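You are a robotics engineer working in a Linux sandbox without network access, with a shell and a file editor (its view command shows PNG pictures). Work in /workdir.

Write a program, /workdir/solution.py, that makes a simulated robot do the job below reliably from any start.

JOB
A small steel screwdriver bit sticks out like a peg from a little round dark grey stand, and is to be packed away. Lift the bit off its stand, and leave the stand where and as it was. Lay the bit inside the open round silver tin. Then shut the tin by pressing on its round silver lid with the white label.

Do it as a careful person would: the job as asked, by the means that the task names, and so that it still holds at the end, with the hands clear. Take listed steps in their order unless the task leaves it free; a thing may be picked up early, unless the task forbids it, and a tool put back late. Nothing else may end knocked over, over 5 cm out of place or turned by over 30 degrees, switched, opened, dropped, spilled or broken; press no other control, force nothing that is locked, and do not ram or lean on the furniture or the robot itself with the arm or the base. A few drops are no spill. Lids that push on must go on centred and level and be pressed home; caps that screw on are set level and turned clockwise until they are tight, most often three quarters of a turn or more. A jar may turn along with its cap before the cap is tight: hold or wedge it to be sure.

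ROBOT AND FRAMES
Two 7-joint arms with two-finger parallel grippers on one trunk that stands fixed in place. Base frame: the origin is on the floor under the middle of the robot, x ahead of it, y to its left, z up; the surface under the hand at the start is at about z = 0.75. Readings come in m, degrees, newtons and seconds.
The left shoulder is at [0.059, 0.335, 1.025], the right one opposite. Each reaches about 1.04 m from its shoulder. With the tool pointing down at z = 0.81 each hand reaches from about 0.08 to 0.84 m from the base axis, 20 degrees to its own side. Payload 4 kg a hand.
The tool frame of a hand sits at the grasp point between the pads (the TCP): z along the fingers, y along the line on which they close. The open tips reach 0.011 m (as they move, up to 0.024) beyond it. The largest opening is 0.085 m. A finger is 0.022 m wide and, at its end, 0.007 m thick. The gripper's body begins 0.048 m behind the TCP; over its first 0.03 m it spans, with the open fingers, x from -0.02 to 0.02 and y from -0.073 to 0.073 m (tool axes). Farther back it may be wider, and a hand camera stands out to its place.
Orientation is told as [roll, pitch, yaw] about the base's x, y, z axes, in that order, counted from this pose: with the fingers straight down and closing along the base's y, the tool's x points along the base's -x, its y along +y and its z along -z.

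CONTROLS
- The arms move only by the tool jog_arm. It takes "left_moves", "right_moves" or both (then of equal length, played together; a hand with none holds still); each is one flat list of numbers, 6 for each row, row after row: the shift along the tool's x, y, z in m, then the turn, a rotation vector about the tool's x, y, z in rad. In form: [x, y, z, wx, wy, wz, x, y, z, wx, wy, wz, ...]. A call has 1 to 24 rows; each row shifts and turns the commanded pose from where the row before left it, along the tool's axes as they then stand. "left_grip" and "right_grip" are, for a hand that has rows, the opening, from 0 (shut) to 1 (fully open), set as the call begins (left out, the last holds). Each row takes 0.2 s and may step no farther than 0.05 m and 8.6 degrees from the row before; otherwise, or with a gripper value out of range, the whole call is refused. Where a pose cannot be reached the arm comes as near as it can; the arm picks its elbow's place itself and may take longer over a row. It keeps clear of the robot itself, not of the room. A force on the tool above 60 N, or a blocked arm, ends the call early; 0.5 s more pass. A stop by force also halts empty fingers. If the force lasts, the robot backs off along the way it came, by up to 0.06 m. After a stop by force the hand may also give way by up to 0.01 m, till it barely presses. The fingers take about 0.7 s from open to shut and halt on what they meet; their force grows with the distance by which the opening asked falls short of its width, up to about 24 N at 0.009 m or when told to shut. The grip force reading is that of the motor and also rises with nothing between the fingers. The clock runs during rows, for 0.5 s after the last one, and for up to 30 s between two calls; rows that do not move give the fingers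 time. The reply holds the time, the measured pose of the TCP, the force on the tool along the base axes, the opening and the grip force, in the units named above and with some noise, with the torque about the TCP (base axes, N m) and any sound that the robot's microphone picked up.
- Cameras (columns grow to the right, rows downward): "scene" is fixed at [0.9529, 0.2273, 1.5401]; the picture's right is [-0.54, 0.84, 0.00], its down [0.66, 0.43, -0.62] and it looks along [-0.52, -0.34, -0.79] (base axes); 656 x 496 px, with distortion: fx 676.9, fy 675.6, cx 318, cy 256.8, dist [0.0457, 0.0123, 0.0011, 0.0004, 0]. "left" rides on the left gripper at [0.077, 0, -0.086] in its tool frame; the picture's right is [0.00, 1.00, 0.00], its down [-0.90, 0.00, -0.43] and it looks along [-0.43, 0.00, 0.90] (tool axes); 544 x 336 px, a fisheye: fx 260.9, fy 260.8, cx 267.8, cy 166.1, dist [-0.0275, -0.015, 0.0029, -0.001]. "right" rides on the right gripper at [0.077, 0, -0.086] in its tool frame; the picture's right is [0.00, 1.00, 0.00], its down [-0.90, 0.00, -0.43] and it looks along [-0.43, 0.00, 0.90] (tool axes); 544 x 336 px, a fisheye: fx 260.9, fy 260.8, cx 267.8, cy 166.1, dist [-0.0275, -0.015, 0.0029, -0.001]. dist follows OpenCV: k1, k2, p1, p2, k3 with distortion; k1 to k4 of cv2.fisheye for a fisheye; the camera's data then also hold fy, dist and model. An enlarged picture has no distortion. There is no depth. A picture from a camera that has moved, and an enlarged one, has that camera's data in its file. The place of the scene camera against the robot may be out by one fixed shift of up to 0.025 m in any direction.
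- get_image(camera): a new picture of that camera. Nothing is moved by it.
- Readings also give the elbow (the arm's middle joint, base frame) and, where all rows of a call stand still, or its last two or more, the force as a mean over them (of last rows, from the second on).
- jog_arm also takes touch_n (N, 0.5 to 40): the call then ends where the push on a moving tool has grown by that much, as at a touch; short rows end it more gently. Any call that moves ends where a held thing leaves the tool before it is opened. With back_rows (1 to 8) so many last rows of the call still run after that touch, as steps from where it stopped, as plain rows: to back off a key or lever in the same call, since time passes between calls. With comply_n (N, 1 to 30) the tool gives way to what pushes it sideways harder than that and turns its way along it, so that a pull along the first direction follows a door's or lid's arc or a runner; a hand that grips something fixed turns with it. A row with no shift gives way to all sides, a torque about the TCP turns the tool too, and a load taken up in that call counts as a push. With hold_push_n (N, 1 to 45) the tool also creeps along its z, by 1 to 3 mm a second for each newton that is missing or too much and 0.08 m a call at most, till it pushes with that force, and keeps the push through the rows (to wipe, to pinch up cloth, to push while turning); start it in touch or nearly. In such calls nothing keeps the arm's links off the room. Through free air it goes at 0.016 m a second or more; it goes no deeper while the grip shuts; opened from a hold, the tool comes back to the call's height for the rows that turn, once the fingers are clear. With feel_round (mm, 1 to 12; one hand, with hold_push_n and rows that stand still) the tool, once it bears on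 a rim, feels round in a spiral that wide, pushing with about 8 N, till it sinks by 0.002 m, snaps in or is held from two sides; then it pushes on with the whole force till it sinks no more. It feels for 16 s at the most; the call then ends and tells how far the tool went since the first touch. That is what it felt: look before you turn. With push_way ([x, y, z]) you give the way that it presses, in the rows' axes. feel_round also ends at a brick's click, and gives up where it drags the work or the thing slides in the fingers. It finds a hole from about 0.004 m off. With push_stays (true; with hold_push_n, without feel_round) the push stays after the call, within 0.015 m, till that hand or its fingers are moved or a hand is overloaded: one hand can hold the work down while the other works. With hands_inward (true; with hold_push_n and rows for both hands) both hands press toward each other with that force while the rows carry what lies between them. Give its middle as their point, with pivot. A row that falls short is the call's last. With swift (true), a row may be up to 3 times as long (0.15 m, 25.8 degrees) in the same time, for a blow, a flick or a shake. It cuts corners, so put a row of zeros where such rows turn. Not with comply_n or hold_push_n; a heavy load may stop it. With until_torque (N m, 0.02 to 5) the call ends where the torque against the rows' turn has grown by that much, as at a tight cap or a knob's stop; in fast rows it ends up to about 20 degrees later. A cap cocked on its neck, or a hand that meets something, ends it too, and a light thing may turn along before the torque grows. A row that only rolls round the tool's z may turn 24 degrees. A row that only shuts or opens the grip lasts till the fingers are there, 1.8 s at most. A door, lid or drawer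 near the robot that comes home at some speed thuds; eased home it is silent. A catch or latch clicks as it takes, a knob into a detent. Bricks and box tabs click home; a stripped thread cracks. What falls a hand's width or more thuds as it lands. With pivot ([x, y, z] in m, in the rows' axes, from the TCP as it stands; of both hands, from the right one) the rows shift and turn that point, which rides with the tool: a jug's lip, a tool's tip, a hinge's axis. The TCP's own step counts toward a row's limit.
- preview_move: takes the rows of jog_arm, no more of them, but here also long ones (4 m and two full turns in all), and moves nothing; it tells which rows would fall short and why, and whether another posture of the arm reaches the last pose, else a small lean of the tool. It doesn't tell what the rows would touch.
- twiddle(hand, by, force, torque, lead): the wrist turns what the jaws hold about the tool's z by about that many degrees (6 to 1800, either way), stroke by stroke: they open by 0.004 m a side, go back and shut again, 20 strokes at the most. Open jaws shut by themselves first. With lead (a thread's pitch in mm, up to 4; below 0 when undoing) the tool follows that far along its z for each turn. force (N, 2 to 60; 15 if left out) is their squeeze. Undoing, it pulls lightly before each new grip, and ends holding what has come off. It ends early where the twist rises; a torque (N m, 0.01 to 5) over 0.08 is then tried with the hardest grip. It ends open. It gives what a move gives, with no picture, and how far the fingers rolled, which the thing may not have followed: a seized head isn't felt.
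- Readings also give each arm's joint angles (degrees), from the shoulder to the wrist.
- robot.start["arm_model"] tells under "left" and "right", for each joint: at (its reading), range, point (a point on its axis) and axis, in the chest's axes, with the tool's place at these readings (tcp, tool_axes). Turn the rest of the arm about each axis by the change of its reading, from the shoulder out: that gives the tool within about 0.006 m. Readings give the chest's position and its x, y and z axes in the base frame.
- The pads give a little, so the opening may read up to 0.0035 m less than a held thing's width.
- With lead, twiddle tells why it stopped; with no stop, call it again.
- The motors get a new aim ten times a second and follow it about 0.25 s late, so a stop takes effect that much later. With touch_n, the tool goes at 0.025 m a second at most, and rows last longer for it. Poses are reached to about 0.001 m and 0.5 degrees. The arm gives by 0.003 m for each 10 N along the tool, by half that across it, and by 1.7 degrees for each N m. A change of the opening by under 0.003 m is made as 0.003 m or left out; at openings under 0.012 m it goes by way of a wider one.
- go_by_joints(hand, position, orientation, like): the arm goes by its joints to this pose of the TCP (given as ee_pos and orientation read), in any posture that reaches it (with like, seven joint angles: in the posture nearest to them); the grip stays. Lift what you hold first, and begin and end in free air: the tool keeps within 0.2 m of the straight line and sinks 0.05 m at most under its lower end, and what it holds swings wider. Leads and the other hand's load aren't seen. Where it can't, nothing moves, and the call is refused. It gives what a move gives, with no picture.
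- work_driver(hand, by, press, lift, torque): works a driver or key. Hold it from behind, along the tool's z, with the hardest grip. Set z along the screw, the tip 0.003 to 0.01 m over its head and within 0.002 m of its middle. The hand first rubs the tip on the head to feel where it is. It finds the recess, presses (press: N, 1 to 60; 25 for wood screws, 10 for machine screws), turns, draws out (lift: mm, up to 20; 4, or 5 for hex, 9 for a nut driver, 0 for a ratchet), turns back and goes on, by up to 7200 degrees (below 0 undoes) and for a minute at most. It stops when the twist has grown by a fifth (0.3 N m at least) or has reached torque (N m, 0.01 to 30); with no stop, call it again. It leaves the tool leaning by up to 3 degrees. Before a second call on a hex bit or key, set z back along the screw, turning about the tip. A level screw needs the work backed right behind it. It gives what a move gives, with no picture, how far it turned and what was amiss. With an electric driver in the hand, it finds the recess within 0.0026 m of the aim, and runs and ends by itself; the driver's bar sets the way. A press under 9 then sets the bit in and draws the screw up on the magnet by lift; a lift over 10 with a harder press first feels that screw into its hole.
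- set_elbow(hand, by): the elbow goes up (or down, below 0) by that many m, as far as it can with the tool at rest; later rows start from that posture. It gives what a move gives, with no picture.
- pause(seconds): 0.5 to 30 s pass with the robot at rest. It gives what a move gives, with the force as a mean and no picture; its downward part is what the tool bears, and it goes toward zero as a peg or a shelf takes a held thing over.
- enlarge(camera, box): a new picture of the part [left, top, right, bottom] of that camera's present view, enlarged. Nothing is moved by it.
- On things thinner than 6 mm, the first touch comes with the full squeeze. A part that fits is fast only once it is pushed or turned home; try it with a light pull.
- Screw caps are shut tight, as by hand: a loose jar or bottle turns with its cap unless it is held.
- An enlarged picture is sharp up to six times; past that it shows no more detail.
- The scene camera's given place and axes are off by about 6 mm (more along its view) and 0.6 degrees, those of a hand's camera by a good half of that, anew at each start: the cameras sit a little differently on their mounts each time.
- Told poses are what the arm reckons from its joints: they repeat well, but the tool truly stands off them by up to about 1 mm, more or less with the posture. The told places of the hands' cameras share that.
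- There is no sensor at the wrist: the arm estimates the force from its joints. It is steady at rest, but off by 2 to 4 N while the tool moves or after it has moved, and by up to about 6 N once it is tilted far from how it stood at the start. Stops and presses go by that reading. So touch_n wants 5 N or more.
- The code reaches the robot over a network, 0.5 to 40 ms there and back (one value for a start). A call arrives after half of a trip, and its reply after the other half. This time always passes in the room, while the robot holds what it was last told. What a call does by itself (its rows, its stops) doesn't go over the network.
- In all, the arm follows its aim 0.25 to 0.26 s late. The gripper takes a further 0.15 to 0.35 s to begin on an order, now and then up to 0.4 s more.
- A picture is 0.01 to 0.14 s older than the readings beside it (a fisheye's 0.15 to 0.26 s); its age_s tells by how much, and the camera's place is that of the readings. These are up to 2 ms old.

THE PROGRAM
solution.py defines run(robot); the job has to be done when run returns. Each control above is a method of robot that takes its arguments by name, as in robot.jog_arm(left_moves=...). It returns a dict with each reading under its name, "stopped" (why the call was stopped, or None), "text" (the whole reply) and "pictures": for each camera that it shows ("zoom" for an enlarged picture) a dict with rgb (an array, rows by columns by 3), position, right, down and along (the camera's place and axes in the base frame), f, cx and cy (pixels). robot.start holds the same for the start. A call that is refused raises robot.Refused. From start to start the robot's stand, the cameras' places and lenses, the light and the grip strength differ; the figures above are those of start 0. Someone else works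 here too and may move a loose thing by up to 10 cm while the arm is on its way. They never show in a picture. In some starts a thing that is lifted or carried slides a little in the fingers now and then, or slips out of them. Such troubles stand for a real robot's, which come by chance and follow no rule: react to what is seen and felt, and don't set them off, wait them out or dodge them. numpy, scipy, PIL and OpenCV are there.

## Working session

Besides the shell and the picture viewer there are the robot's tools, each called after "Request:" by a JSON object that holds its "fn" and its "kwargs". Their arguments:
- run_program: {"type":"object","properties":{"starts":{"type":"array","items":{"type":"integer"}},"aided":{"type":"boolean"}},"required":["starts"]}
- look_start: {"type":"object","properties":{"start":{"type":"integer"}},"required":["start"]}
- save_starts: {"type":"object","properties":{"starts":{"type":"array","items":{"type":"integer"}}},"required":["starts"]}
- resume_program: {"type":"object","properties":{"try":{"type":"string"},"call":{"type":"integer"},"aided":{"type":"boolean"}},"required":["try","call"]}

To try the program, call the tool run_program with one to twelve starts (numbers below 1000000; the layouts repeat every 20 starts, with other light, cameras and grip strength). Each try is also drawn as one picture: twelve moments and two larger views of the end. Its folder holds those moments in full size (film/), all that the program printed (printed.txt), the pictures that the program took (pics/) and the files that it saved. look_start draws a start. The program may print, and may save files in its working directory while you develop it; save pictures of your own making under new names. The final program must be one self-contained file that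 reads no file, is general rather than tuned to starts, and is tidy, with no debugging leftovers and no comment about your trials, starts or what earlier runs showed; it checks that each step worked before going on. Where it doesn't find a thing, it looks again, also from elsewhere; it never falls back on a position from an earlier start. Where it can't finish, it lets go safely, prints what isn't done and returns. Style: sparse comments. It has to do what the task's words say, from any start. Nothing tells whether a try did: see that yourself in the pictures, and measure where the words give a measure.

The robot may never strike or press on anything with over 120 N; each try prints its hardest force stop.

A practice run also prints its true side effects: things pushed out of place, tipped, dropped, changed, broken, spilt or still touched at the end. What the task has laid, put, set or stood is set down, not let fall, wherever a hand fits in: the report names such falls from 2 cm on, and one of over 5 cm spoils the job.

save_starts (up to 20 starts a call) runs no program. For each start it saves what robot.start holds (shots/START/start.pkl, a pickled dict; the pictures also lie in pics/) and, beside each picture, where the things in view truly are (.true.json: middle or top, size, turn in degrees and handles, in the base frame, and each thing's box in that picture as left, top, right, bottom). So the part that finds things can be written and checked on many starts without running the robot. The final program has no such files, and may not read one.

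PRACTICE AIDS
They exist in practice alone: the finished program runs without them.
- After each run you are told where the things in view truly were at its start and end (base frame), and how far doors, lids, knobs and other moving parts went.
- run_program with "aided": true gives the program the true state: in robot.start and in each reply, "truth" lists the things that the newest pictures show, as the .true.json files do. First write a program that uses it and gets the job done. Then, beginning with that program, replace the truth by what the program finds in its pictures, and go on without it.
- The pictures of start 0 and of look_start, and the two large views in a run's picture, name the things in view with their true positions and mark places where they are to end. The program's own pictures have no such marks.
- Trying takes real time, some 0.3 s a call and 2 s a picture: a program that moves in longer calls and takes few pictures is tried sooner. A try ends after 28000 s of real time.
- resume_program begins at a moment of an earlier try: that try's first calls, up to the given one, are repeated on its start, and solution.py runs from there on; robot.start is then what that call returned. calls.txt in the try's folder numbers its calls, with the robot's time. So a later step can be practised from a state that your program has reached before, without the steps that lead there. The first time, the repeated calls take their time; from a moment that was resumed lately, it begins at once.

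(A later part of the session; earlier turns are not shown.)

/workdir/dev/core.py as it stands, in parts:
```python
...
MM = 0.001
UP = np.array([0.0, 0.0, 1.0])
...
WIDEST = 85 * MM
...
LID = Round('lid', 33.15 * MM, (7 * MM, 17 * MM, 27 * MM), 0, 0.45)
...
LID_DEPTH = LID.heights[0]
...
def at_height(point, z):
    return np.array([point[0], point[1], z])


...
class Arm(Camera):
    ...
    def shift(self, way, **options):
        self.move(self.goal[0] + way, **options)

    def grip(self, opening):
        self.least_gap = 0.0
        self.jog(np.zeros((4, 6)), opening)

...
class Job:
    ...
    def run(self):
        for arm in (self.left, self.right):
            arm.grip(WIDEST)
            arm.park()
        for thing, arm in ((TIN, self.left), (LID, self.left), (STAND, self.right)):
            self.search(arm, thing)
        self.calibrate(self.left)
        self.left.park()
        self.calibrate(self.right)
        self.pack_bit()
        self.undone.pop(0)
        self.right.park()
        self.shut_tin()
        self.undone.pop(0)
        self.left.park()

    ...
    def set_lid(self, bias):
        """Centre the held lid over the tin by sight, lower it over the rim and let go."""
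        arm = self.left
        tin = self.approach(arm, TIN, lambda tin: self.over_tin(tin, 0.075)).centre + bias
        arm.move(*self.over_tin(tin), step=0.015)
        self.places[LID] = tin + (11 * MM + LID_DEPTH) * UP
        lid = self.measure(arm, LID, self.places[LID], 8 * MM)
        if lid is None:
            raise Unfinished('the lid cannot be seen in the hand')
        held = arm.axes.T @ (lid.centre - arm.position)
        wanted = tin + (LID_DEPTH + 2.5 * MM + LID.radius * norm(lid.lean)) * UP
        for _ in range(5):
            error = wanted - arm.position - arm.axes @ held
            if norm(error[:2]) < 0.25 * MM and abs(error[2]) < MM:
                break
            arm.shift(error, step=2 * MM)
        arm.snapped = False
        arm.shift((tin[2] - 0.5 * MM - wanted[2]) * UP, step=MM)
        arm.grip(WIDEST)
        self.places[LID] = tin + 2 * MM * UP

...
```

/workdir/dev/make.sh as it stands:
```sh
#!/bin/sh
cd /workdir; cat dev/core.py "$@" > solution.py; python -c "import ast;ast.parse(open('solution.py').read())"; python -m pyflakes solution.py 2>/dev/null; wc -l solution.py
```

View /workdir/runs/016_start21/film.png

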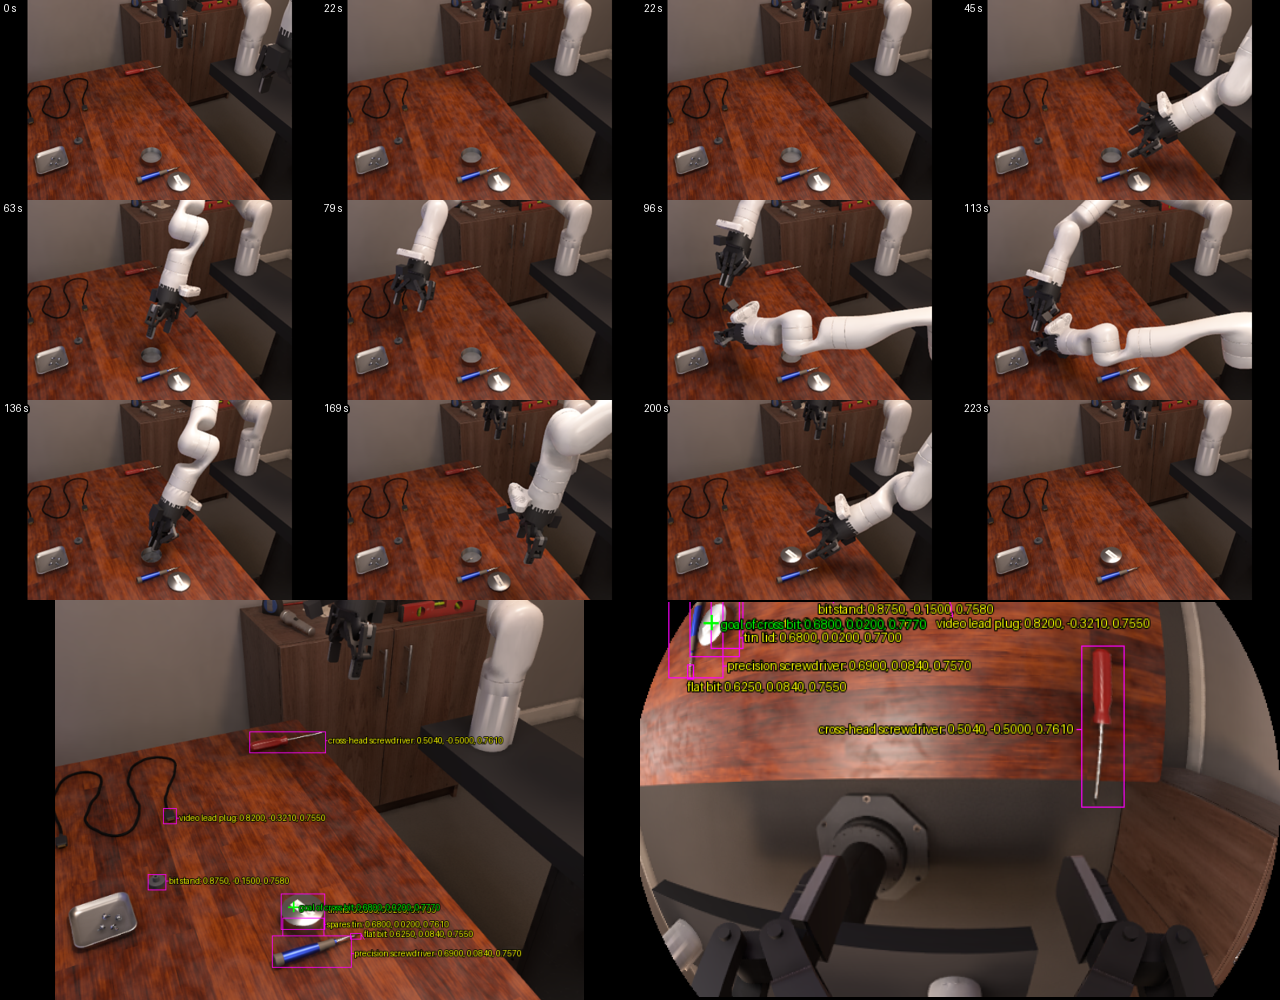

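```bash
cd /workdir; python - <<'EOF'
p='dev/core.py';s=open(p).read()
old=s[s.index("        wanted = tin + (LID_DEPTH + 2.5 * MM"):s.index("        arm.grip(WIDEST)\n        self.places[LID] = tin + 2")]
new='''        over_rim = tin + (LID_DEPTH + 2.5 * MM + LID.radius * norm(lid.lean)) * UP
        arm.shift(over_rim - lid.centre, step=2 * MM)
        for _ in range(4):
            error = at_height(tin - arm.position - arm.axes @ held, 0)
            if norm(error) < 0.45 * MM:
                break
            arm.shift(0.7 * error)
        arm.snapped = False
        arm.shift((tin[2] - 0.5 * MM - over_rim[2]) * UP, step=MM)
'''
s=s.replace(old,new);open(p,'w').write(s)
EOF
dev/make.sh dev/hooks.py
```

```text
987 solution.py
```

Request:
{"fn": "run_program", "kwargs": {"starts": [24,25,26,30,31,22], "aided": true}}

```text
start 24: the program ran to its end; ended at 226 s after 238 calls; force stops 0; side effects: none; picture: runs/017_start24/film.png
truly, at the start (base frame, m): bit stand middle [0.875, -0.15, 0.758], turned -90.0 degrees; cross bit middle [0.875, -0.15, 0.771], turned -90.0 degrees; spares tin middle [0.68, 0.02, 0.761], turned -90.0 degrees; tin lid middle [0.64, 0.13, 0.754], turned -90.0 degrees; flat bit middle [0.625, 0.084, 0.755], turned 83.0 degrees; precision screwdriver middle [0.69, 0.084, 0.757], turned 83.0 degrees; lens cap middle [0.833, 0.267, 0.822], turned -78.0 degrees; focus ring middle [0.842, 0.269, 0.822], turned to 20.0 degrees (shut 0.0, open 120.0); tilt foot middle [0.876, 0.344, 0.857], turned -77.0 degrees
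truly, at the end (base frame, m): bit stand middle [0.875, -0.15, 0.758], turned -90.0 degrees; cross bit middle [0.684, 0.026, 0.754], turned 106.0 degrees; spares tin middle [0.679, 0.021, 0.761], turned -90.0 degrees; cross-head screwdriver middle [0.504, -0.5, 0.761], turned -90.0 degrees; flat bit middle [0.625, 0.084, 0.755], turned 83.0 degrees; lens cap middle [0.833, 0.267, 0.822], turned -78.0 degrees; precision screwdriver middle [0.69, 0.084, 0.757], turned 83.0 degrees; focus ring middle [0.842, 0.269, 0.822], turned to 20.0 degrees (shut 0.0, open 120.0); video lead plug middle [0.82, -0.32, 0.755], turned 0.0 degrees; tin lid middle [0.679, 0.021, 0.77], turned 154.0 degrees; tilt foot middle [0.876, 0.344, 0.857], turned -77.0 degrees
truly, parts that move: focus ring turns from 0 (shut) to 120 (open) degrees: 20 at the start, 20 to 20 on the way, 20 at the end; outer pliers handle turns from 0 (shut) to 172 (open) degrees: -0 at the start, -0 to -0 on the way, -0 at the end; inner pliers handle turns from 0 (shut) to 172 (open) degrees: -0 at the start, -0 to -0 on the way, -0 at the end; pliers jaw turns from 0 (shut) to 25 (open) degrees: 0 at the start, 0 to 0 on the way, 0 at the end
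The bit lies in the tin and the lid is pressed home.

start 25: the program ran to its end; ended at 219 s after 241 calls; force stops 0; side effects: none; picture: runs/017_start25/film.png
truly, at the start (base frame, m): bit stand middle [0.825, -0.1, 0.758], turned -90.0 degrees; cross bit middle [0.825, -0.1, 0.771], turned -90.0 degrees; spares tin middle [0.63, 0.07, 0.761], turned -90.0 degrees; tin lid middle [0.59, 0.18, 0.754], turned -90.0 degrees; precision screwdriver middle [0.64, 0.134, 0.757], turned 83.0 degrees; lens cap middle [0.783, 0.317, 0.822], turned -78.0 degrees; focus ring middle [0.792, 0.319, 0.822], turned to 20.0 degrees (shut 0.0, open 120.0); tilt foot middle [0.826, 0.394, 0.857], turned -78.0 degrees; cross-head screwdriver middle [0.454, -0.45, 0.761], turned -90.0 degrees; rubber foot middle [0.88, 0.305, 0.868], turned -78.0 degrees
truly, at the end (base frame, m): bit stand middle [0.825, -0.1, 0.758], turned -90.0 degrees; cross bit middle [0.638, 0.071, 0.754], turned -3.0 degrees; spares tin middle [0.629, 0.071, 0.761], turned -90.0 degrees; cross-head screwdriver middle [0.454, -0.45, 0.761], turned -90.0 degrees; flat bit middle [0.575, 0.134, 0.755], turned 83.0 degrees; precision screwdriver middle [0.64, 0.134, 0.757], turned 83.0 degrees; lens cap middle [0.783, 0.317, 0.822], turned -78.0 degrees; focus ring middle [0.792, 0.319, 0.822], turned to 20.0 degrees (shut 0.0, open 120.0); tin lid middle [0.629, 0.071, 0.77], turned -94.0 degrees; video lead plug middle [0.77, -0.271, 0.755], turned 0.0 degrees
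truly, parts that move: focus ring turns from 0 (shut) to 120 (open) degrees: 20 at the start, 20 to 20 on the way, 20 at the end; outer pliers handle turns from 0 (shut) to 172 (open) degrees: -0 at the start, -0 to -0 on the way, -0 at the end; inner pliers handle turns from 0 (shut) to 172 (open) degrees: -0 at the start, -0 to -0 on the way, -0 at the end; first bracket arm slides from -46 (shut) to 24 (open) mm: -0 at the start, -0 to -0 on the way, -0 at the end; top desk pedestal drawer slides from 0 (shut) to 455 (open) mm: 0 at the start, 0 to 0 on the way, 0 at the end; pliers jaw turns from 0 (shut) to 25 (open) degrees: 0 at the start, 0 to 0 on the way, 0 at the end
The bit lies in the tin and the lid is pressed home.

start 26: the program ran to its end; ended at 164 s after 175 calls; force stops 0; side effects: none; picture: runs/017_start26/film.png
truly, at the start (base frame, m): bit stand middle [0.775, -0.15, 0.758], turned -90.0 degrees; cross bit middle [0.775, -0.15, 0.771], turned -90.0 degrees; spares tin middle [0.58, 0.02, 0.761], turned -90.0 degrees; tin lid middle [0.54, 0.13, 0.754], turned -90.0 degrees; video lead plug middle [0.72, -0.32, 0.755], turned 0.0 degrees; precision screwdriver middle [0.59, 0.084, 0.757], turned 83.0 degrees; cross-head screwdriver middle [0.404, -0.5, 0.761], turned -90.0 degrees; lens cap middle [0.733, 0.267, 0.822], turned -78.0 degrees; focus ring middle [0.742, 0.269, 0.822], turned to 20.0 degrees (shut 0.0, open 120.0); mounting screw middle [0.843, -0.091, 0.758], turned 49.0 degrees; mounting screw middle [0.851, -0.072, 0.758], turned -86.0 degrees; mounting screw middle [0.86, -0.1, 0.758], turned -21.0 degrees; screw dish middle [0.865, -0.095, 0.756], turned -86.0 degrees; tilt foot middle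 [0.776, 0.344, 0.857], turned -77.0 degrees; mounting screw middle [0.869, -0.08, 0.758], turned -130.0 degrees
truly, at the end (base frame, m): bit stand middle [0.774, -0.15, 0.758], turned -90.0 degrees; cross bit middle [0.586, 0.022, 0.754], turned 103.0 degrees; spares tin middle [0.58, 0.02, 0.761], turned -90.0 degrees; cross-head screwdriver middle [0.404, -0.5, 0.761], turned -90.0 degrees; tin lid middle [0.54, 0.13, 0.754], turned -90.0 degrees; lens cap middle [0.733, 0.267, 0.822], turned -78.0 degrees; focus ring middle [0.742, 0.269, 0.822], turned to 20.0 degrees (shut 0.0, open 120.0); tilt foot middle [0.776, 0.344, 0.857], turned -77.0 degrees; flat bit middle [0.525, 0.084, 0.755], turned 83.0 degrees; video lead plug middle [0.72, -0.32, 0.755], turned 0.0 degrees; precision screwdriver middle [0.59, 0.084, 0.757], turned 83.0 degrees; rubber foot middle [0.83, 0.255, 0.868], turned -78.0 degrees; video lead middle [0.806, -0.445, 0.753]
truly, parts that move: focus ring turns from 0 (shut) to 120 (open) degrees: 20 at the start, 20 to 20 on the way, 20 at the end; outer pliers handle turns from 0 (shut) to 172 (open) degrees: -0 at the start, -0 to -0 on the way, -0 at the end; inner pliers handle turns from 0 (shut) to 172 (open) degrees: -0 at the start, -0 to -0 on the way, -0 at the end; pliers jaw turns from 0 (shut) to 25 (open) degrees: 0 at the start, 0 to 0 on the way, 0 at the end
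Not done: the tin is not shut (the left arm cannot reach [0.486 0.154 0.805]).

start 30: the program ran to its end; ended at 253 s after 278 calls; force stops 0; side effects: none; picture: runs/017_start30/film.png
truly, at the start (base frame, m): bit stand middle [0.875, -0.15, 0.758], turned -90.0 degrees; cross bit middle [0.875, -0.15, 0.771], turned -90.0 degrees; spares tin middle [0.68, 0.02, 0.761], turned -90.0 degrees; tin lid middle [0.64, 0.13, 0.754], turned -90.0 degrees; flat bit middle [0.625, 0.084, 0.755], turned 83.0 degrees; cross-head screwdriver middle [0.504, -0.5, 0.761], turned -90.0 degrees; precision screwdriver middle [0.69, 0.084, 0.757], turned 83.0 degrees; lens cap middle [0.833, 0.267, 0.822], turned -78.0 degrees; video lead plug middle [0.82, -0.321, 0.755], turned 0.0 degrees; focus ring middle [0.842, 0.269, 0.822], turned to 20.0 degrees (shut 0.0, open 120.0); tilt foot middle [0.876, 0.344, 0.857], turned -78.0 degrees
truly, at the end (base frame, m): bit stand middle [0.875, -0.15, 0.758], turned -90.0 degrees; cross bit middle [0.673, 0.016, 0.754], turned 120.0 degrees; spares tin middle [0.679, 0.021, 0.761], turned -90.0 degrees; cross-head screwdriver middle [0.504, -0.5, 0.761], turned -90.0 degrees; flat bit middle [0.625, 0.084, 0.755], turned 83.0 degrees; lens cap middle [0.833, 0.267, 0.822], turned -78.0 degrees; precision screwdriver middle [0.69, 0.084, 0.757], turned 83.0 degrees; focus ring middle [0.842, 0.269, 0.822], turned to 20.0 degrees (shut 0.0, open 120.0); video lead plug middle [0.82, -0.321, 0.755], turned 0.0 degrees; tin lid middle [0.679, 0.021, 0.77], turned -98.0 degrees; tilt foot middle [0.876, 0.344, 0.857], turned -78.0 degrees
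truly, parts that move: focus ring turns from 0 (shut) to 120 (open) degrees: 20 at the start, 20 to 20 on the way, 20 at the end; outer pliers handle turns from 0 (shut) to 172 (open) degrees: -0 at the start, -0 to -0 on the way, -0 at the end; inner pliers handle turns from 0 (shut) to 172 (open) degrees: -0 at the start, -0 to -0 on the way, -0 at the end; pliers jaw turns from 0 (shut) to 25 (open) degrees: 0 at the start, 0 to 0 on the way, 0 at the end
The bit slipped out of the fingers; looking for it.
The bit lies in the tin and the lid is pressed home.

start 31: the program ran to its end; ended at 230 s after 250 calls; force stops 0; side effects: none; picture: runs/017_start31/film.png
truly, at the start (base frame, m): bit stand middle [0.825, -0.1, 0.758], turned -90.0 degrees; cross bit middle [0.825, -0.1, 0.771], turned -90.0 degrees; spares tin middle [0.63, 0.07, 0.761], turned -90.0 degrees; tin lid middle [0.59, 0.18, 0.754], turned -90.0 degrees; precision screwdriver middle [0.64, 0.134, 0.757], turned 83.0 degrees; cross-head screwdriver middle [0.454, -0.45, 0.761], turned -90.0 degrees
truly, at the end (base frame, m): bit stand middle [0.826, -0.099, 0.758], turned -90.0 degrees; cross bit middle [0.64, 0.069, 0.754], turned -162.0 degrees; spares tin middle [0.631, 0.07, 0.761], turned -90.0 degrees; cross-head screwdriver middle [0.454, -0.45, 0.761], turned -90.0 degrees; flat bit middle [0.575, 0.134, 0.755], turned 83.0 degrees; precision screwdriver middle [0.64, 0.134, 0.757], turned 83.0 degrees; lens cap middle [0.783, 0.317, 0.822], turned -78.0 degrees; focus ring middle [0.792, 0.319, 0.822], turned to 20.0 degrees (shut 0.0, open 120.0); tin lid middle [0.631, 0.07, 0.77], turned -96.0 degrees; tilt foot middle [0.826, 0.394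, 0.857], turned -77.0 degrees; video lead plug middle [0.77, -0.27, 0.755], turned 0.0 degrees; rubber foot middle [0.88, 0.305, 0.868], turned -78.0 degrees
truly, parts that move: focus ring turns from 0 (shut) to 120 (open) degrees: 20 at the start, 20 to 20 on the way, 20 at the end; outer pliers handle turns from 0 (shut) to 172 (open) degrees: -0 at the start, -0 to -0 on the way, -0 at the end; inner pliers handle turns from 0 (shut) to 172 (open) degrees: -0 at the start, -0 to -0 on the way, -0 at the end; pliers jaw turns from 0 (shut) to 25 (open) degrees: 0 at the start, 0 to 0 on the way, 0 at the end
The bit lies in the tin and the lid is pressed home.

start 22: the program ran to its end; ended at 213 s after 244 calls; force stops 0; side effects: none; picture: runs/017_start22/film.png
truly, at the start (base frame, m): bit stand middle [0.825, -0.1, 0.758], turned -90.0 degrees; spares tin middle [0.63, 0.07, 0.761], turned -90.0 degrees; tin lid middle [0.59, 0.18, 0.754], turned -90.0 degrees; precision screwdriver middle [0.64, 0.134, 0.757], turned 83.0 degrees; lens cap middle [0.783, 0.317, 0.822], turned -78.0 degrees; video lead plug middle [0.77, -0.271, 0.755], turned 0.0 degrees; focus ring middle [0.792, 0.319, 0.822], turned to 20.0 degrees (shut 0.0, open 120.0); cross-head screwdriver middle [0.454, -0.45, 0.761], turned -90.0 degrees; tilt foot middle [0.826, 0.394, 0.857], turned -78.0 degrees
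truly, at the end (base frame, m): bit stand middle [0.826, -0.1, 0.758], turned -90.0 degrees; cross bit middle [0.639, 0.074, 0.754], turned 102.0 degrees; spares tin middle [0.63, 0.07, 0.761], turned -90.0 degrees; cross-head screwdriver middle [0.454, -0.45, 0.761], turned -90.0 degrees; flat bit middle [0.575, 0.134, 0.755], turned 83.0 degrees; precision screwdriver middle [0.64, 0.134, 0.757], turned 83.0 degrees; lens cap middle [0.783, 0.317, 0.822], turned -78.0 degrees; focus ring middle [0.792, 0.319, 0.822], turned to 20.0 degrees (shut 0.0, open 120.0); tin lid middle [0.63, 0.07, 0.77], turned -94.0 degrees; video lead plug middle [0.77, -0.271, 0.755], turned 0.0 degrees
truly, parts that move: focus ring turns from 0 (shut) to 120 (open) degrees: 20 at the start, 20 to 20 on the way, 20 at the end; outer pliers handle turns from 0 (shut) to 172 (open) degrees: -0 at the start, -0 to -0 on the way, -0 at the end; inner pliers handle turns from 0 (shut) to 172 (open) degrees: -0 at the start, -0 to -0 on the way, -0 at the end; pliers jaw turns from 0 (shut) to 25 (open) degrees: 0 at the start, 0 to 0 on the way, 0 at the end
The bit lies in the tin and the lid is pressed home.
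```

```bash
cd /workdir; tail -22 runs/017_start26/say.txt | cut -c1-420; for s in 24 25 30 31 22; do echo == $s; sed -n '/> pick_lid/,/< set_lid/p' runs/017_start$s/say.txt | grep -v measure | cut -c1-150; done
```

```text
  #143 jog r 137.7 [0.4852, -0.0434, 0.951] [0.4, 24.9, -145.2] F [1.4, -1.7, -0.8] gap 0.0853 q [-15, 48, -84, 108, 72, 60, -59] 
  #144 go_ r 141.8 [0.4508, -0.3304, 1.0001] [0.1, 10.2, 179.8] F [2.5, -1.4, -1.4] gap 0.0853 q [-18, 8, -20, 108, 4, 54, -4] 
  #146 jog l 144.9 [0.5789, 0.0222, 0.8845] [0.0, 24.8, 124.0] F [-0.3, -1.9, -1.1] gap 0.0452 q [3, 41, -34, 93, 18, 30, 16] 
  #148 jog l 146.2 [0.5782, 0.0223, 0.8027] [0.0, 24.8, 124.1] F [0.2, -2.3, 1.0] gap 0.0673 q [7, 48, -28, 97, 21, 19, 14] 
< measure . left tin [0.5787 0.021  0.771 ] = Fit([0.5797 0.0207 0.771 ] lean [0. 0.] share 0.97) 0.0s pic 31
  #152 jog l 149.0 [0.5384, 0.0825, 0.8028] [0.0, 24.8, 124.1] F [-1.7, -0.9, -0.1] gap 0.0673 q [-1, 43, -29, 109, 22, 12, 17] 
< measure . left tin [0.5797 0.0207 0.771 ] = Fit([0.58   0.0213 0.771 ] lean [0. 0.] share 1.00) 0.0s pic 32
  #156 jog l 151.1 [0.5377, 0.0831, 0.8295] [-0.1, 24.8, 124.1] F [1.0, -0.7, -0.5] gap 0.0673 q [-3, 41, -32, 108, 21, 16, 18] 
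< sight_tin . = [-0.0003 -0.0006  0.    ] 0.1s pic 32
  #158 jog l 152.7 [0.5136, 0.1325, 0.8373] [0.0, 25.1, 156.0] F [1.3, -1.3, -0.7] gap 0.0853 q [21, 30, -2, 121, 10, 5, -9] 
< measure . left lid [0.5424 0.1199 0.777 ] = Fit([0.54   0.1314 0.756 ] lean [2.4 1.8] share 0.92) 0.3s pic 33
  #162 jog l 154.8 [0.5109, 0.1438, 0.8159] [0.1, 25.1, 157.0] F [0.4, -0.8, -0.8] gap 0.0853 q [21, 32, -1, 123, 10, 0, -9] 
< measure . left lid [0.54   0.1314 0.756 ] = Fit([0.5399 0.1313 0.7557] lean [0. 0.] share 0.95) 0.0s pic 34
   PREVIEW left hand would fall short: row 4 (row 4: joint 4 at its end (1 is at the shoulder); short by 0.004 m and 4.0 degrees; no clear posture reaches the last pose from here; it does with the tool turned by [9.0, -4.0, 11.0] degrees about the base axes)
  #167 jog l 156.6 [0.51, 0.1443, 0.8304] [0.0, 25.1, 157.0] F [1.5, -1.6, -0.4] gap 0.0853 q [21, 30, -2, 122, 10, 3, -9] 
  #169 jog l 158.0 [0.4371, 0.1751, 0.9503] [0.0, 25.2, 157.0] F [1.0, -1.7, -2.0] gap 0.0853 q [10, 7, -12, 126, 3, 22, -2] 
  #170 go_ l 160.3 [0.4501, 0.3304, 0.9997] [0.1, 10.1, 179.8] F [0.5, -0.4, 0.9] gap 0.0853 q [-17, 8, -19, 108, 4, 54, -3] 
   PREVIEW left hand would fall short: row 7 (row 7: joint 4 at its end (1 is at the shoulder); short by 0.036 m and 7.0 degrees; no clear posture reaches the last pose from here; it does with the tool turned by [9.0, -4.0, 11.0] degrees about the base axes)
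  #172 jog l 161.6 [0.45, 0.3301, 0.9996] [0.0, 10.0, 179.8] F [0.3, -0.5, 0.9] gap 0.0853 q [-17, 8, -19, 108, 4, 54, -3] 
  #173 go_ l 162.3 [0.45, 0.3301, 0.9996] [0.0, 10.0, 179.8] F [0.2, -0.4, 1.0] gap 0.0853 q [-17, 8, -19, 108, 4, 54, -3] 
  #174 jog r 163.7 [0.4505, -0.3302, 0.9999] [0.1, 10.1, 179.8] F [2.2, -0.9, -1.0] gap 0.0853 q [-18, 8, -20, 108, 4, 54, -4] 
  #175 go_ r 164.4 [0.4505, -0.3302, 0.9999] [0.1, 10.1, 179.8] F [2.2, -0.9, -1.1] gap 0.0853 q [-18, 8, -20, 108, 4, 54, -4] 
== 24
> pick_lid . Fit([0.6405 0.1285 0.757 ] lean [-0.7  0.3] share 0.93)
  #169 jog l 168.2 [0.5857, 0.1485, 0.8922] [0.0, 10.0, 160.5] F [0.3, 1.3, -0.9] gap 0.0853 q [14, 35, -8, 88, 6, 47, -5] 
  #173 jog l 172.2 [0.6407, 0.128, 0.8406] [0.0, 25.0, -114.5] F [-0.5, 0.1, 0.5] gap 0.0853 q [45, 56, 30, 65, 1, 63, -93] 
  #175 jog l 173.3 [0.6412, 0.129, 0.7953] [0.0, 25.0, -114.6] F [-0.3, -1.3, 1.1] gap 0.0853 q [44, 60, 29, 67, 0, 59, -94] 
  #179 jog l 176.4 [0.6414, 0.13, 0.7712] [0.0, 25.0, -114.6] F [-0.2, -0.3, 0.8] gap 0.0853 q [44, 62, 29, 68, 0, 56, -94] 
  #180 jog l 177.8 [0.6414, 0.13, 0.7713] [0.0, 25.0, -114.6] F [-0.2, -0.2, 0.9] gap 0.0672 q [44, 62, 29, 68, 0, 56, -94] 
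  #182 jog l 179.6 [0.6412, 0.1297, 0.8038] [0.0, 25.0, -114.6] F [-0.2, -0.4, -2.0] gap 0.0672 q [44, 59, 29, 67, 0, 59, -94] 
< pick_lid . Fit([0.6405 0.1285 0.757 ] lean [-0.7  0.3] share 0.93) = True 0.1s pic 36
> set_lid . [ 0.0004 -0.0001  0.    ]
  #184 jog l 183.3 [0.6347, 0.077, 0.8041] [-0.2, 24.9, 127.7] F [-0.1, 1.3, -1.1] gap 0.0672 q [-4, 52, -36, 90, 31, 25, 11] 
  #188 jog l 186.2 [0.6812, 0.0172, 0.8042] [-0.2, 24.8, 127.8] F [-1.3, 1.3, 0.1] gap 0.0672 q [4, 58, -35, 75, 30, 33, 11] 
  #192 jog l 188.8 [0.6806, 0.019, 0.7994] [-0.2, 24.9, 127.8] F [-0.2, 0.4, 1.0] gap 0.0672 q [4, 58, -35, 75, 30, 32, 11] 
  #194 jog l 191.8 [0.6812, 0.0196, 0.792] [-0.3, 24.9, 127.7] F [0.3, 1.3, 5.6] gap 0.0672 q [4, 59, -34, 76, 30, 32, 11] 
  #195 jog l 193.9 [0.681, 0.0196, 0.7922] [-0.2, 24.8, 127.8] F [-0.6, 1.1, 1.4] gap 0.0853 q [4, 59, -34, 75, 30, 32, 11] 
< set_lid . [ 0.0004 -0.0001  0.    ] = None 0.4s pic 38
== 25
> pick_lid . Fit([0.5905 0.1791 0.7567] lean [-0.8  0.5] share 0.97)
  #166 jog l 164.2 [0.5336, 0.1951, 0.8923] [-0.2, 10.0, 163.6] F [-1.1, -1.5, -0.2] gap 0.0853 q [9, 28, -10, 101, 8, 41, -6] 
  #170 jog l 166.9 [0.5913, 0.1784, 0.8413] [0.0, 25.1, 133.4] F [-0.3, -1.3, -0.7] gap 0.0853 q [-13, 40, -30, 104, 10, 20, 30] 
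  #172 jog l 168.0 [0.5905, 0.1777, 0.7952] [0.1, 25.1, 133.5] F [-0.3, -0.9, -1.2] gap 0.0853 q [-10, 45, -27, 106, 11, 13, 30] 
  #176 jog l 171.1 [0.5911, 0.1785, 0.7711] [0.0, 25.1, 133.5] F [0.8, -2.3, -0.4] gap 0.0853 q [-10, 48, -25, 106, 12, 10, 30] 
  #177 jog l 172.4 [0.5911, 0.1787, 0.7713] [0.0, 25.1, 133.5] F [0.8, -2.3, 0.1] gap 0.0688 q [-10, 48, -25, 106, 12, 10, 30] 
  #179 jog l 174.2 [0.591, 0.1787, 0.8045] [0.0, 25.1, 133.6] F [-0.2, -1.8, -1.1] gap 0.0688 q [-11, 44, -27, 106, 11, 14, 30] 
< pick_lid . Fit([0.5905 0.1791 0.7567] lean [-0.8  0.5] share 0.97) = True 0.1s pic 36
> set_lid . [-0.0003  0.0003  0.    ]
  #181 jog l 175.4 [0.5823, 0.1263, 0.805] [0.1, 25.1, 130.2] F [0.5, -1.8, -0.4] gap 0.0688 q [-4, 44, -26, 105, 11, 14, 28] 
  #185 jog l 178.0 [0.6295, 0.0682, 0.8031] [0.2, 25.0, 130.2] F [-0.3, -1.6, -0.2] gap 0.0688 q [4, 49, -23, 92, 10, 21, 24] 
  #189 jog l 180.7 [0.6304, 0.0693, 0.7955] [0.2, 25.1, 130.2] F [0.1, -2.0, -0.3] gap 0.0688 q [4, 50, -23, 92, 10, 20, 24] 
  #191 jog l 181.5 [0.6304, 0.0693, 0.7956] [0.2, 25.1, 130.2] F [0.2, -1.7, -0.3] gap 0.0688 q [4, 50, -23, 92, 10, 20, 24] 
  #193 jog l 182.2 [0.6297, 0.0679, 0.7954] [0.1, 25.1, 130.2] F [-0.2, -1.5, 0.0] gap 0.0688 q [5, 49, -23, 92, 10, 20, 24] 
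  #195 jog l 183.0 [0.6296, 0.068, 0.7953] [0.2, 25.1, 130.2] F [-0.2, -1.6, -0.1] gap 0.0688 q [5, 49, -23, 92, 10, 20, 24] 
  #197 jog l 183.8 [0.6307, 0.069, 0.7956] [0.2, 25.1, 130.2] F [-0.1, -1.5, -0.1] gap 0.0688 q [4, 50, -23, 92, 10, 20, 24] 
  #199 jog l 186.3 [0.6304, 0.0689, 0.7884] [0.0, 25.2, 130.1] F [-1.0, -1.1, 3.7] gap 0.0688 q [5, 50, -22, 92, 11, 19, 24] 
  #200 jog l 188.1 [0.6305, 0.0689, 0.7866] [0.0, 25.2, 130.1] F [-0.6, -1.7, 0.1] gap 0.0853 q [5, 50, -22, 92, 11, 19, 24] 
< set_lid . [-0.0003  0.0003  0.    ] = None 0.1s pic 38
== 30
> pick_lid . Fit([0.6395 0.1307 0.7565] lean [-1.   0.5] share 0.94)
  #211 jog l 201.9 [0.5844, 0.1503, 0.893] [0.1, 10.4, 160.7] F [0.7, 0.4, 0.5] gap 0.0852 q [14, 35, -8, 89, 7, 46, -5] 
  #215 jog l 204.3 [0.6408, 0.1308, 0.8421] [-0.3, 25.0, 135.5] F [1.4, -0.1, 0.7] gap 0.0852 q [-2, 44, -24, 93, 9, 24, 25] 
  #217 jog l 205.5 [0.6404, 0.13, 0.7969] [-0.2, 25.1, 135.5] F [1.5, 0.7, 1.8] gap 0.0852 q [-1, 48, -22, 95, 10, 18, 25] 
  #221 jog l 208.6 [0.6413, 0.1298, 0.7714] [-0.2, 25.0, 135.6] F [0.7, 0.5, 2.0] gap 0.0852 q [-1, 51, -21, 95, 10, 15, 25] 
  #222 jog l 209.9 [0.6411, 0.1299, 0.7727] [-0.3, 25.0, 135.5] F [0.5, 1.6, 1.7] gap 0.0679 q [0, 50, -21, 95, 10, 15, 25] 
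  #224 jog l 211.7 [0.641, 0.1297, 0.8049] [-0.2, 25.1, 135.6] F [2.8, 0.4, 0.0] gap 0.0679 q [-1, 47, -23, 94, 10, 19, 25] 
< pick_lid . Fit([0.6395 0.1307 0.7565] lean [-1.   0.5] share 0.94) = True 0.1s pic 44
> set_lid . [-0.0001 -0.0001  0.    ]
  #226 jog l 212.9 [0.6353, 0.079, 0.8053] [-0.3, 25.0, 128.1] F [2.0, 1.0, -0.4] gap 0.0679 q [2, 49, -25, 91, 11, 22, 27] 
  #230 jog l 215.7 [0.6804, 0.0194, 0.8044] [-0.2, 25.0, 128.1] F [0.4, 1.3, 0.3] gap 0.0679 q [10, 55, -22, 76, 11, 30, 24] 
  #234 jog l 218.4 [0.6801, 0.0196, 0.7963] [-0.2, 25.1, 128.2] F [1.4, 0.9, 1.3] gap 0.0679 q [10, 56, -22, 76, 11, 29, 24] 
  #236 jog l 220.9 [0.6805, 0.0194, 0.7897] [-0.3, 25.1, 128.1] F [-0.2, 0.8, 5.3] gap 0.0679 q [10, 56, -22, 76, 11, 28, 24] 
  #237 jog l 223.1 [0.6804, 0.0195, 0.7897] [-0.3, 25.0, 128.1] F [0.8, 1.0, 1.0] gap 0.0852 q [10, 56, -22, 76, 11, 28, 24] 
< set_lid . [-0.0001 -0.0001  0.    ] = None 0.1s pic 46
== 31
> pick_lid . Fit([0.5879 0.1797 0.756 ] lean [-1.   0.7] share 0.95)
  #185 jog l 177.5 [0.5311, 0.197, 0.8926] [0.1, 10.0, 163.7] F [0.2, 0.3, -1.6] gap 0.0853 q [9, 28, -9, 102, 6, 40, -5] 
  #189 jog l 180.2 [0.5878, 0.1798, 0.8413] [-0.2, 25.0, 133.5] F [1.0, -1.8, -1.2] gap 0.0853 q [-12, 40, -29, 105, 8, 19, 31] 
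  #191 jog l 181.4 [0.5879, 0.1796, 0.7958] [-0.1, 25.0, 133.7] F [-0.6, -2.4, -2.2] gap 0.0853 q [-10, 44, -26, 107, 10, 12, 31] 
  #195 jog l 184.5 [0.5887, 0.1797, 0.7708] [-0.1, 25.0, 133.7] F [-0.8, -2.5, -0.5] gap 0.0853 q [-9, 47, -24, 107, 10, 9, 31] 
  #196 jog l 185.8 [0.5897, 0.1803, 0.7719] [-0.4, 25.0, 133.6] F [0.2, 0.0, 1.1] gap 0.0676 q [-9, 47, -24, 107, 10, 9, 31] 
  #198 jog l 187.6 [0.5886, 0.1797, 0.804] [-0.1, 25.0, 133.7] F [1.5, -1.6, -2.4] gap 0.0676 q [-10, 44, -27, 106, 10, 14, 31] 
< pick_lid . Fit([0.5879 0.1797 0.756 ] lean [-1.   0.7] share 0.95) = True 0.1s pic 46
> set_lid . [-0.0001  0.0006  0.    ]
  #200 jog l 188.8 [0.5818, 0.1269, 0.8041] [0.0, 25.0, 129.9] F [-0.9, -0.6, -1.8] gap 0.0676 q [-4, 44, -26, 105, 10, 14, 29] 
  #204 jog l 191.6 [0.6286, 0.0697, 0.8043] [0.1, 25.0, 129.9] F [0.3, -0.9, -1.4] gap 0.0676 q [4, 48, -23, 92, 9, 21, 26] 
  #208 jog l 194.3 [0.6272, 0.0701, 0.7953] [0.1, 25.0, 129.9] F [-0.8, -0.8, -0.5] gap 0.0676 q [5, 49, -22, 92, 9, 20, 25] 
  #210 jog l 196.8 [0.6281, 0.07, 0.7884] [-0.2, 25.1, 129.8] F [-1.3, 0.1, 3.3] gap 0.0676 q [5, 50, -22, 93, 9, 18, 25] 
  #211 jog l 199.0 [0.6283, 0.0698, 0.7882] [-0.3, 25.1, 129.8] F [-1.0, -1.2, -1.5] gap 0.0853 q [5, 50, -22, 93, 10, 18, 25] 
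< set_lid . [-0.0001  0.0006  0.    ] = None 0.1s pic 48
== 22
> pick_lid . Fit([0.5912 0.1807 0.7572] lean [-0.7  0.5] share 0.95)
  #169 jog l 158.1 [0.5342, 0.197, 0.8919] [-0.1, 10.2, 163.8] F [-0.1, 3.3, 1.7] gap 0.0848 q [9, 28, -10, 102, 8, 40, -6] 
  #173 jog l 161.5 [0.591, 0.18, 0.8412] [0.3, 25.1, 133.9] F [-1.9, 2.3, 2.6] gap 0.0853 q [-13, 40, -30, 104, 10, 20, 30] 
  #175 jog l 162.6 [0.5913, 0.18, 0.7962] [0.3, 25.1, 133.9] F [-0.9, 1.3, 0.6] gap 0.0853 q [-11, 45, -27, 106, 11, 13, 30] 
  #179 jog l 165.6 [0.5924, 0.18, 0.7708] [0.3, 25.1, 133.9] F [-1.4, 2.5, 1.4] gap 0.0848 q [-10, 48, -26, 106, 12, 10, 30] 
  #180 jog l 167.6 [0.5921, 0.1802, 0.771] [0.3, 25.1, 133.9] F [-1.1, 1.5, 3.7] gap 0.0685 q [-10, 48, -26, 106, 12, 10, 30] 
  #182 jog l 169.3 [0.5921, 0.1814, 0.8039] [0.3, 25.1, 133.9] F [-0.7, 2.0, -1.0] gap 0.0685 q [-12, 44, -28, 106, 11, 14, 30] 
< pick_lid . Fit([0.5912 0.1807 0.7572] lean [-0.7  0.5] share 0.95) = True 0.1s pic 36
> set_lid . [-0.0001  0.0001  0.    ]
  #184 jog l 170.5 [0.5836, 0.1282, 0.8033] [-0.1, 25.1, 130.5] F [-1.7, 4.0, 0.7] gap 0.0685 q [-4, 44, -26, 105, 11, 14, 27] 
  #188 jog l 173.2 [0.6312, 0.0709, 0.8034] [-0.1, 25.1, 130.0] F [-3.5, 0.8, 1.7] gap 0.0685 q [4, 49, -23, 92, 11, 21, 24] 
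  #192 jog l 175.9 [0.6311, 0.0691, 0.7962] [-0.1, 25.1, 130.0] F [-1.6, 1.3, 2.7] gap 0.0685 q [4, 49, -23, 92, 11, 20, 24] 
  #194 jog l 176.6 [0.6311, 0.0691, 0.7966] [-0.1, 25.1, 130.0] F [-1.4, 1.2, 2.5] gap 0.0685 q [4, 49, -23, 92, 11, 20, 24] 
  #196 jog l 177.3 [0.6313, 0.0706, 0.7965] [-0.1, 25.1, 130.0] F [-1.9, 1.2, 3.2] gap 0.0685 q [4, 49, -23, 92, 11, 20, 24] 
  #198 jog l 178.1 [0.6304, 0.0696, 0.7964] [-0.1, 25.1, 130.0] F [-1.5, 2.0, 3.3] gap 0.0685 q [4, 49, -23, 92, 11, 20, 24] 
  #200 jog l 178.8 [0.6311, 0.0688, 0.7965] [-0.1, 25.1, 130.0] F [-2.0, 2.2, 1.8] gap 0.0685 q [4, 49, -23, 92, 11, 20, 24] 
  #202 jog l 181.5 [0.6319, 0.069, 0.788] [0.0, 25.2, 130.0] F [-2.6, 3.5, 5.1] gap 0.0685 q [5, 50, -23, 92, 11, 19, 24] 
  #203 jog l 183.6 [0.6318, 0.0691, 0.7882] [0.0, 25.1, 130.0] F [-1.4, 2.7, 0.1] gap 0.0853 q [5, 50, -23, 92, 11, 19, 24] 
< set_lid . [-0.0001  0.0001  0.    ] = None 0.4s pic 38
```

```bash
cd /workdir; sed -n '/< pull_bit/,/sight_tin/p' runs/017_start30/say.txt | cut -c1-230
```

```text
< pull_bit . = [[-0.0213  0.      0.0368] [-0.0046 -0.      0.0169]] 0.2s pic 28
> lay_bit . [[-0.0213  0.      0.0368] [-0.0046 -0.      0.0169]]
  #120 jog r 124.2 [0.7621, -0.069, 0.817] [27.8, 0.1, -62.1] F [0.8, -1.4, 0.8] gap 0.0029 q [7, 58, -24, 68, 29, 31, 81] 
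  #122 jog r 126.2 [0.6924, -0.0063, 0.8131] [11.1, -22.0, -13.7] F [-0.1, -1.3, -0.5] gap 0.0 q [17, 55, -25, 73, 47, 38, 107] stopped in row 8 (right hand): the held thing left the tool; the commanded pose is now the measured on
  #124 jog r 127.0 [0.6924, -0.0065, 0.8284] [11.2, -21.9, -13.9] F [-0.7, -1.0, 0.4] gap 0.0 q [17, 54, -26, 73, 46, 39, 108] 
  #126 jog r 131.2 [0.651, 0.0036, 0.8215] [-0.1, 25.0, -150.3] F [-0.2, -2.3, -0.7] gap 0.0848 q [29, 48, -1, 83, 0, 24, 0] 
< measure . right tin [0.6788 0.0202 0.7711] = Fit([0.6787 0.0201 0.7711] lean [0. 0.] share 1.00) 0.0s pic 29
< fit_bit [.] [0.6787 0.0201 0.7501] 0.028 0.029500000000000002 = [Bit(0.01 [0.6512 0.0156 0.7501] [0. 1. 0.]), Bit(0.14 [0.6687 0.0461 0.7501] [0. 0. 1.])] 0.2s pic 29
  #130 jog r 133.2 [0.6455, 0.0011, 0.8164] [-0.1, 32.0, -150.1] F [-0.9, -1.7, -0.2] gap 0.0848 q [29, 46, -1, 93, 1, 9, 0] 
< measure . right tin [0.6787 0.0201 0.7711] = Fit([0.6787 0.02   0.7711] lean [0. 0.] share 1.00) 0.0s pic 30
< fit_bit [.] [0.6787 0.02   0.7501] 0.028 0.029500000000000002 = [Bit(0.00 [0.6537 0.0325 0.7501] [0.57 0.82 0.  ]), Bit(0.34 [0.6602 0.041  0.7501] [0. 0. 1.])] 0.2s pic 30
< bit_in_tin . right = False 0.4s pic 30
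> find_bit .
  #134 jog r 135.9 [0.7245, -0.0834, 0.9115] [-0.1, 20.0, -159.5] F [0.1, 0.3, -0.5] gap 0.0848 q [20, 47, 0, 63, -1, 50, 1] 
< small_things . [ 0.7768 -0.0648  0.7491] 0.1 . = [[ 0.7203 -0.0067  0.7491]] 0.1s pic 31
  #138 jog r 138.4 [0.6918, -0.0213, 0.8089] [0.4, 25.0, -153.4] F [1.0, -1.9, -0.2] gap 0.0848 q [26, 51, 0, 78, 1, 26, 0] 
  #142 jog r 141.8 [0.6673, -0.0093, 0.7889] [-0.1, 50.1, -178.7] F [-0.4, -2.0, -0.4] gap 0.0848 q [65, 61, 40, 99, -21, -10, -31] 
  #146 jog r 146.2 [0.6958, -0.0511, 0.7937] [-0.1, 44.9, -118.9] F [-0.9, -1.0, -0.4] gap 0.0848 q [-20, 74, -61, 86, 57, 19, 15] 
< fit_bit [., ., .] [ 0.7203 -0.0067  0.7491] 0.016 = [Bit(0.87 [ 0.7203 -0.0067  0.7491] [-0.77  0.64  0.  ]), Bit(0.43 [ 0.7253 -0.0127  0.7491] [0. 0. 1.])] 0.2s pic 34
< examine_bit . [ 0.7203 -0.0067  0.7491] = Bit(0.87 [ 0.7203 -0.0067  0.7491] [-0.77  0.64  0.  ]) 0.3s pic 34
< find_bit . = Bit(0.87 [ 0.7203 -0.0067  0.7491] [-0.77  0.64  0.  ]) 0.3s pic 34
> pick_bit . Bit(0.87 [ 0.7203 -0.0067  0.7491] [-0.77  0.64  0.  ])
  #150 jog r 150.2 [0.6677, -0.0333, 0.8907] [0.0, 10.0, -153.4] F [-0.3, 0.3, 0.5] gap 0.0848 q [10, 57, -43, 57, 39, 68, -19] 
  #154 jog r 153.4 [0.7242, -0.0102, 0.8246] [0.0, 24.8, 146.2] F [-1.3, -0.3, 0.5] gap 0.0163 q [30, 66, -18, 42, 43, 69, -84] 
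  #156 jog r 155.2 [0.7246, -0.0106, 0.7829] [0.0, 24.9, 146.4] F [0.6, 0.5, 1.6] gap 0.0163 q [29, 69, -18, 44, 45, 65, -87] 
  #158 jog r 156.7 [0.7248, -0.0102, 0.7765] [0.0, 25.0, 146.4] F [-0.8, -0.9, 4.8] gap 0.0168 q [29, 70, -18, 44, 45, 64, -88] 
  #159 jog r 158.1 [0.7251, -0.0101, 0.7766] [-0.1, 25.1, 146.3] F [-0.5, -0.9, 4.4] gap 0.004 q [30, 70, -18, 44, 45, 64, -88] 
  #161 jog r 160.0 [0.7249, -0.0107, 0.8112] [0.0, 25.0, 146.4] F [-0.1, 0.4, 0.8] gap 0.004 q [29, 67, -18, 43, 44, 67, -86] 
< pick_bit . Bit(0.87 [ 0.7203 -0.0067  0.7491] [-0.77  0.64  0.  ]) = [[-0.0277 -0.0002  0.0149] [-0.0042 -0.0002  0.0259]] 0.1s pic 35
> lay_bit . [[-0.0277 -0.0002  0.0149] [-0.0042 -0.0002  0.0259]]
  #163 jog r 162.2 [0.6786, 0.0195, 0.8129] [0.2, 25.3, -150.3] F [-0.1, 0.3, -0.3] gap 0.004 q [11, 58, -37, 75, 54, 37, -36] 
< measure . right tin [0.6787 0.02   0.7711] = Fit([0.6788 0.0201 0.7711] lean [0. 0.] share 0.73) 0.0s pic 36
  #167 jog r 164.3 [0.6793, 0.0187, 0.805] [0.2, 25.2, -150.0] F [0.0, 0.1, 0.5] gap 0.004 q [11, 59, -37, 75, 54, 36, -36] 
  #169 jog r 165.8 [0.6788, 0.019, 0.7851] [0.2, 25.2, -150.0] F [-0.6, 0.7, 1.0] gap 0.004 q [11, 60, -36, 76, 57, 35, -39] 
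  #171 jog r 167.6 [0.6791, 0.0191, 0.7799] [0.2, 25.2, -150.0] F [-0.6, 0.2, 0.8] gap 0.004 q [12, 61, -36, 76, 57, 34, -39] 
  #172 jog r 169.3 [0.6791, 0.0191, 0.7799] [0.2, 25.2, -150.0] F [-0.5, 0.3, 1.0] gap 0.0127 q [12, 61, -36, 76, 57, 34, -39] 
  #174 jog r 170.9 [0.679, 0.0187, 0.8204] [0.2, 25.2, -150.0] F [0.5, -1.1, -0.2] gap 0.0127 q [10, 58, -39, 75, 54, 38, -36] 
< lay_bit . [[-0.0277 -0.0002  0.0149] [-0.0042 -0.0002  0.0259]] = None 0.0s pic 36
  #176 jog r 171.7 [0.6786, 0.0187, 0.8303] [0.2, 25.2, -150.0] F [0.4, -0.8, 0.4] gap 0.0127 q [10, 57, -39, 75, 54, 39, -35] 
  #178 jog r 173.3 [0.651, 0.0029, 0.821] [-0.1, 24.9, -150.1] F [0.1, -1.0, 0.0] gap 0.0852 q [9, 54, -37, 82, 55, 34, -39] 
< measure . right tin [0.6788 0.0201 0.7711] = Fit([0.6787 0.0202 0.7711] lean [0. 0.] share 1.00) 0.0s pic 37
< fit_bit [.] [0.6787 0.0202 0.7501] 0.028 0.029500000000000002 = [Bit(0.61 [0.6732 0.0152 0.7501] [0.87 0.5  0.  ]), Bit(0.76 [0.6657 0.0112 0.7501] [0. 0. 1.])] 0.2s pic 37
< bit_in_tin . right = True 0.2s pic 37
  #182 jog r 175.4 [0.6516, 0.003, 0.8306] [-0.1, 24.9, -150.1] F [-0.4, 0.7, -1.2] gap 0.0852 q [9, 53, -38, 82, 54, 36, -38] 
  #184 jog r 177.6 [0.5819, -0.0354, 0.9506] [-0.1, 24.9, -150.1] F [-0.9, -0.8, 0.0] gap 0.0852 q [0, 37, -48, 92, 45, 43, -35] 
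  #185 go_ r 180.4 [0.4501, -0.3301, 1.0002] [0.0, 10.0, -179.8] F [-0.5, 0.0, -0.6] gap 0.0852 q [-18, 8, -21, 108, 4, 54, -4] 
  #187 jog l 183.9 [0.6788, 0.0207, 0.8845] [-0.3, 25.2, 127.9] F [1.7, 0.6, 0.2] gap 0.0451 q [6, 50, -31, 73, 17, 40, 19] 
  #189 jog l 185.6 [0.6794, 0.0201, 0.8049] [-0.3, 25.2, 127.9] F [1.8, -0.2, 0.5] gap 0.0672 q [7, 56, -28, 76, 19, 30, 18] 
< measure . left tin [0.6787 0.0202 0.7718] = Fit([0.6798 0.0204 0.7718] lean [0. 0.] share 0.96) 0.0s pic 38
  #193 jog l 188.5 [0.634, 0.0789, 0.8041] [-0.3, 25.2, 127.9] F [2.0, -0.6, 0.2] gap 0.0672 q [0, 50, -29, 91, 20, 22, 20] 
< measure . left tin [0.6798 0.0204 0.7718] = Fit([0.6799 0.0205 0.7718] lean [0. 0.] share 1.00) 0.0s pic 39
  #197 jog l 190.9 [0.6345, 0.0786, 0.8308] [-0.3, 25.2, 127.9] F [1.7, 0.0, -0.9] gap 0.0672 q [-2, 48, -32, 90, 20, 26, 19] 
< sight_tin . = [-0.0001 -0.0001  0.    ] 0.1s pic 39
```

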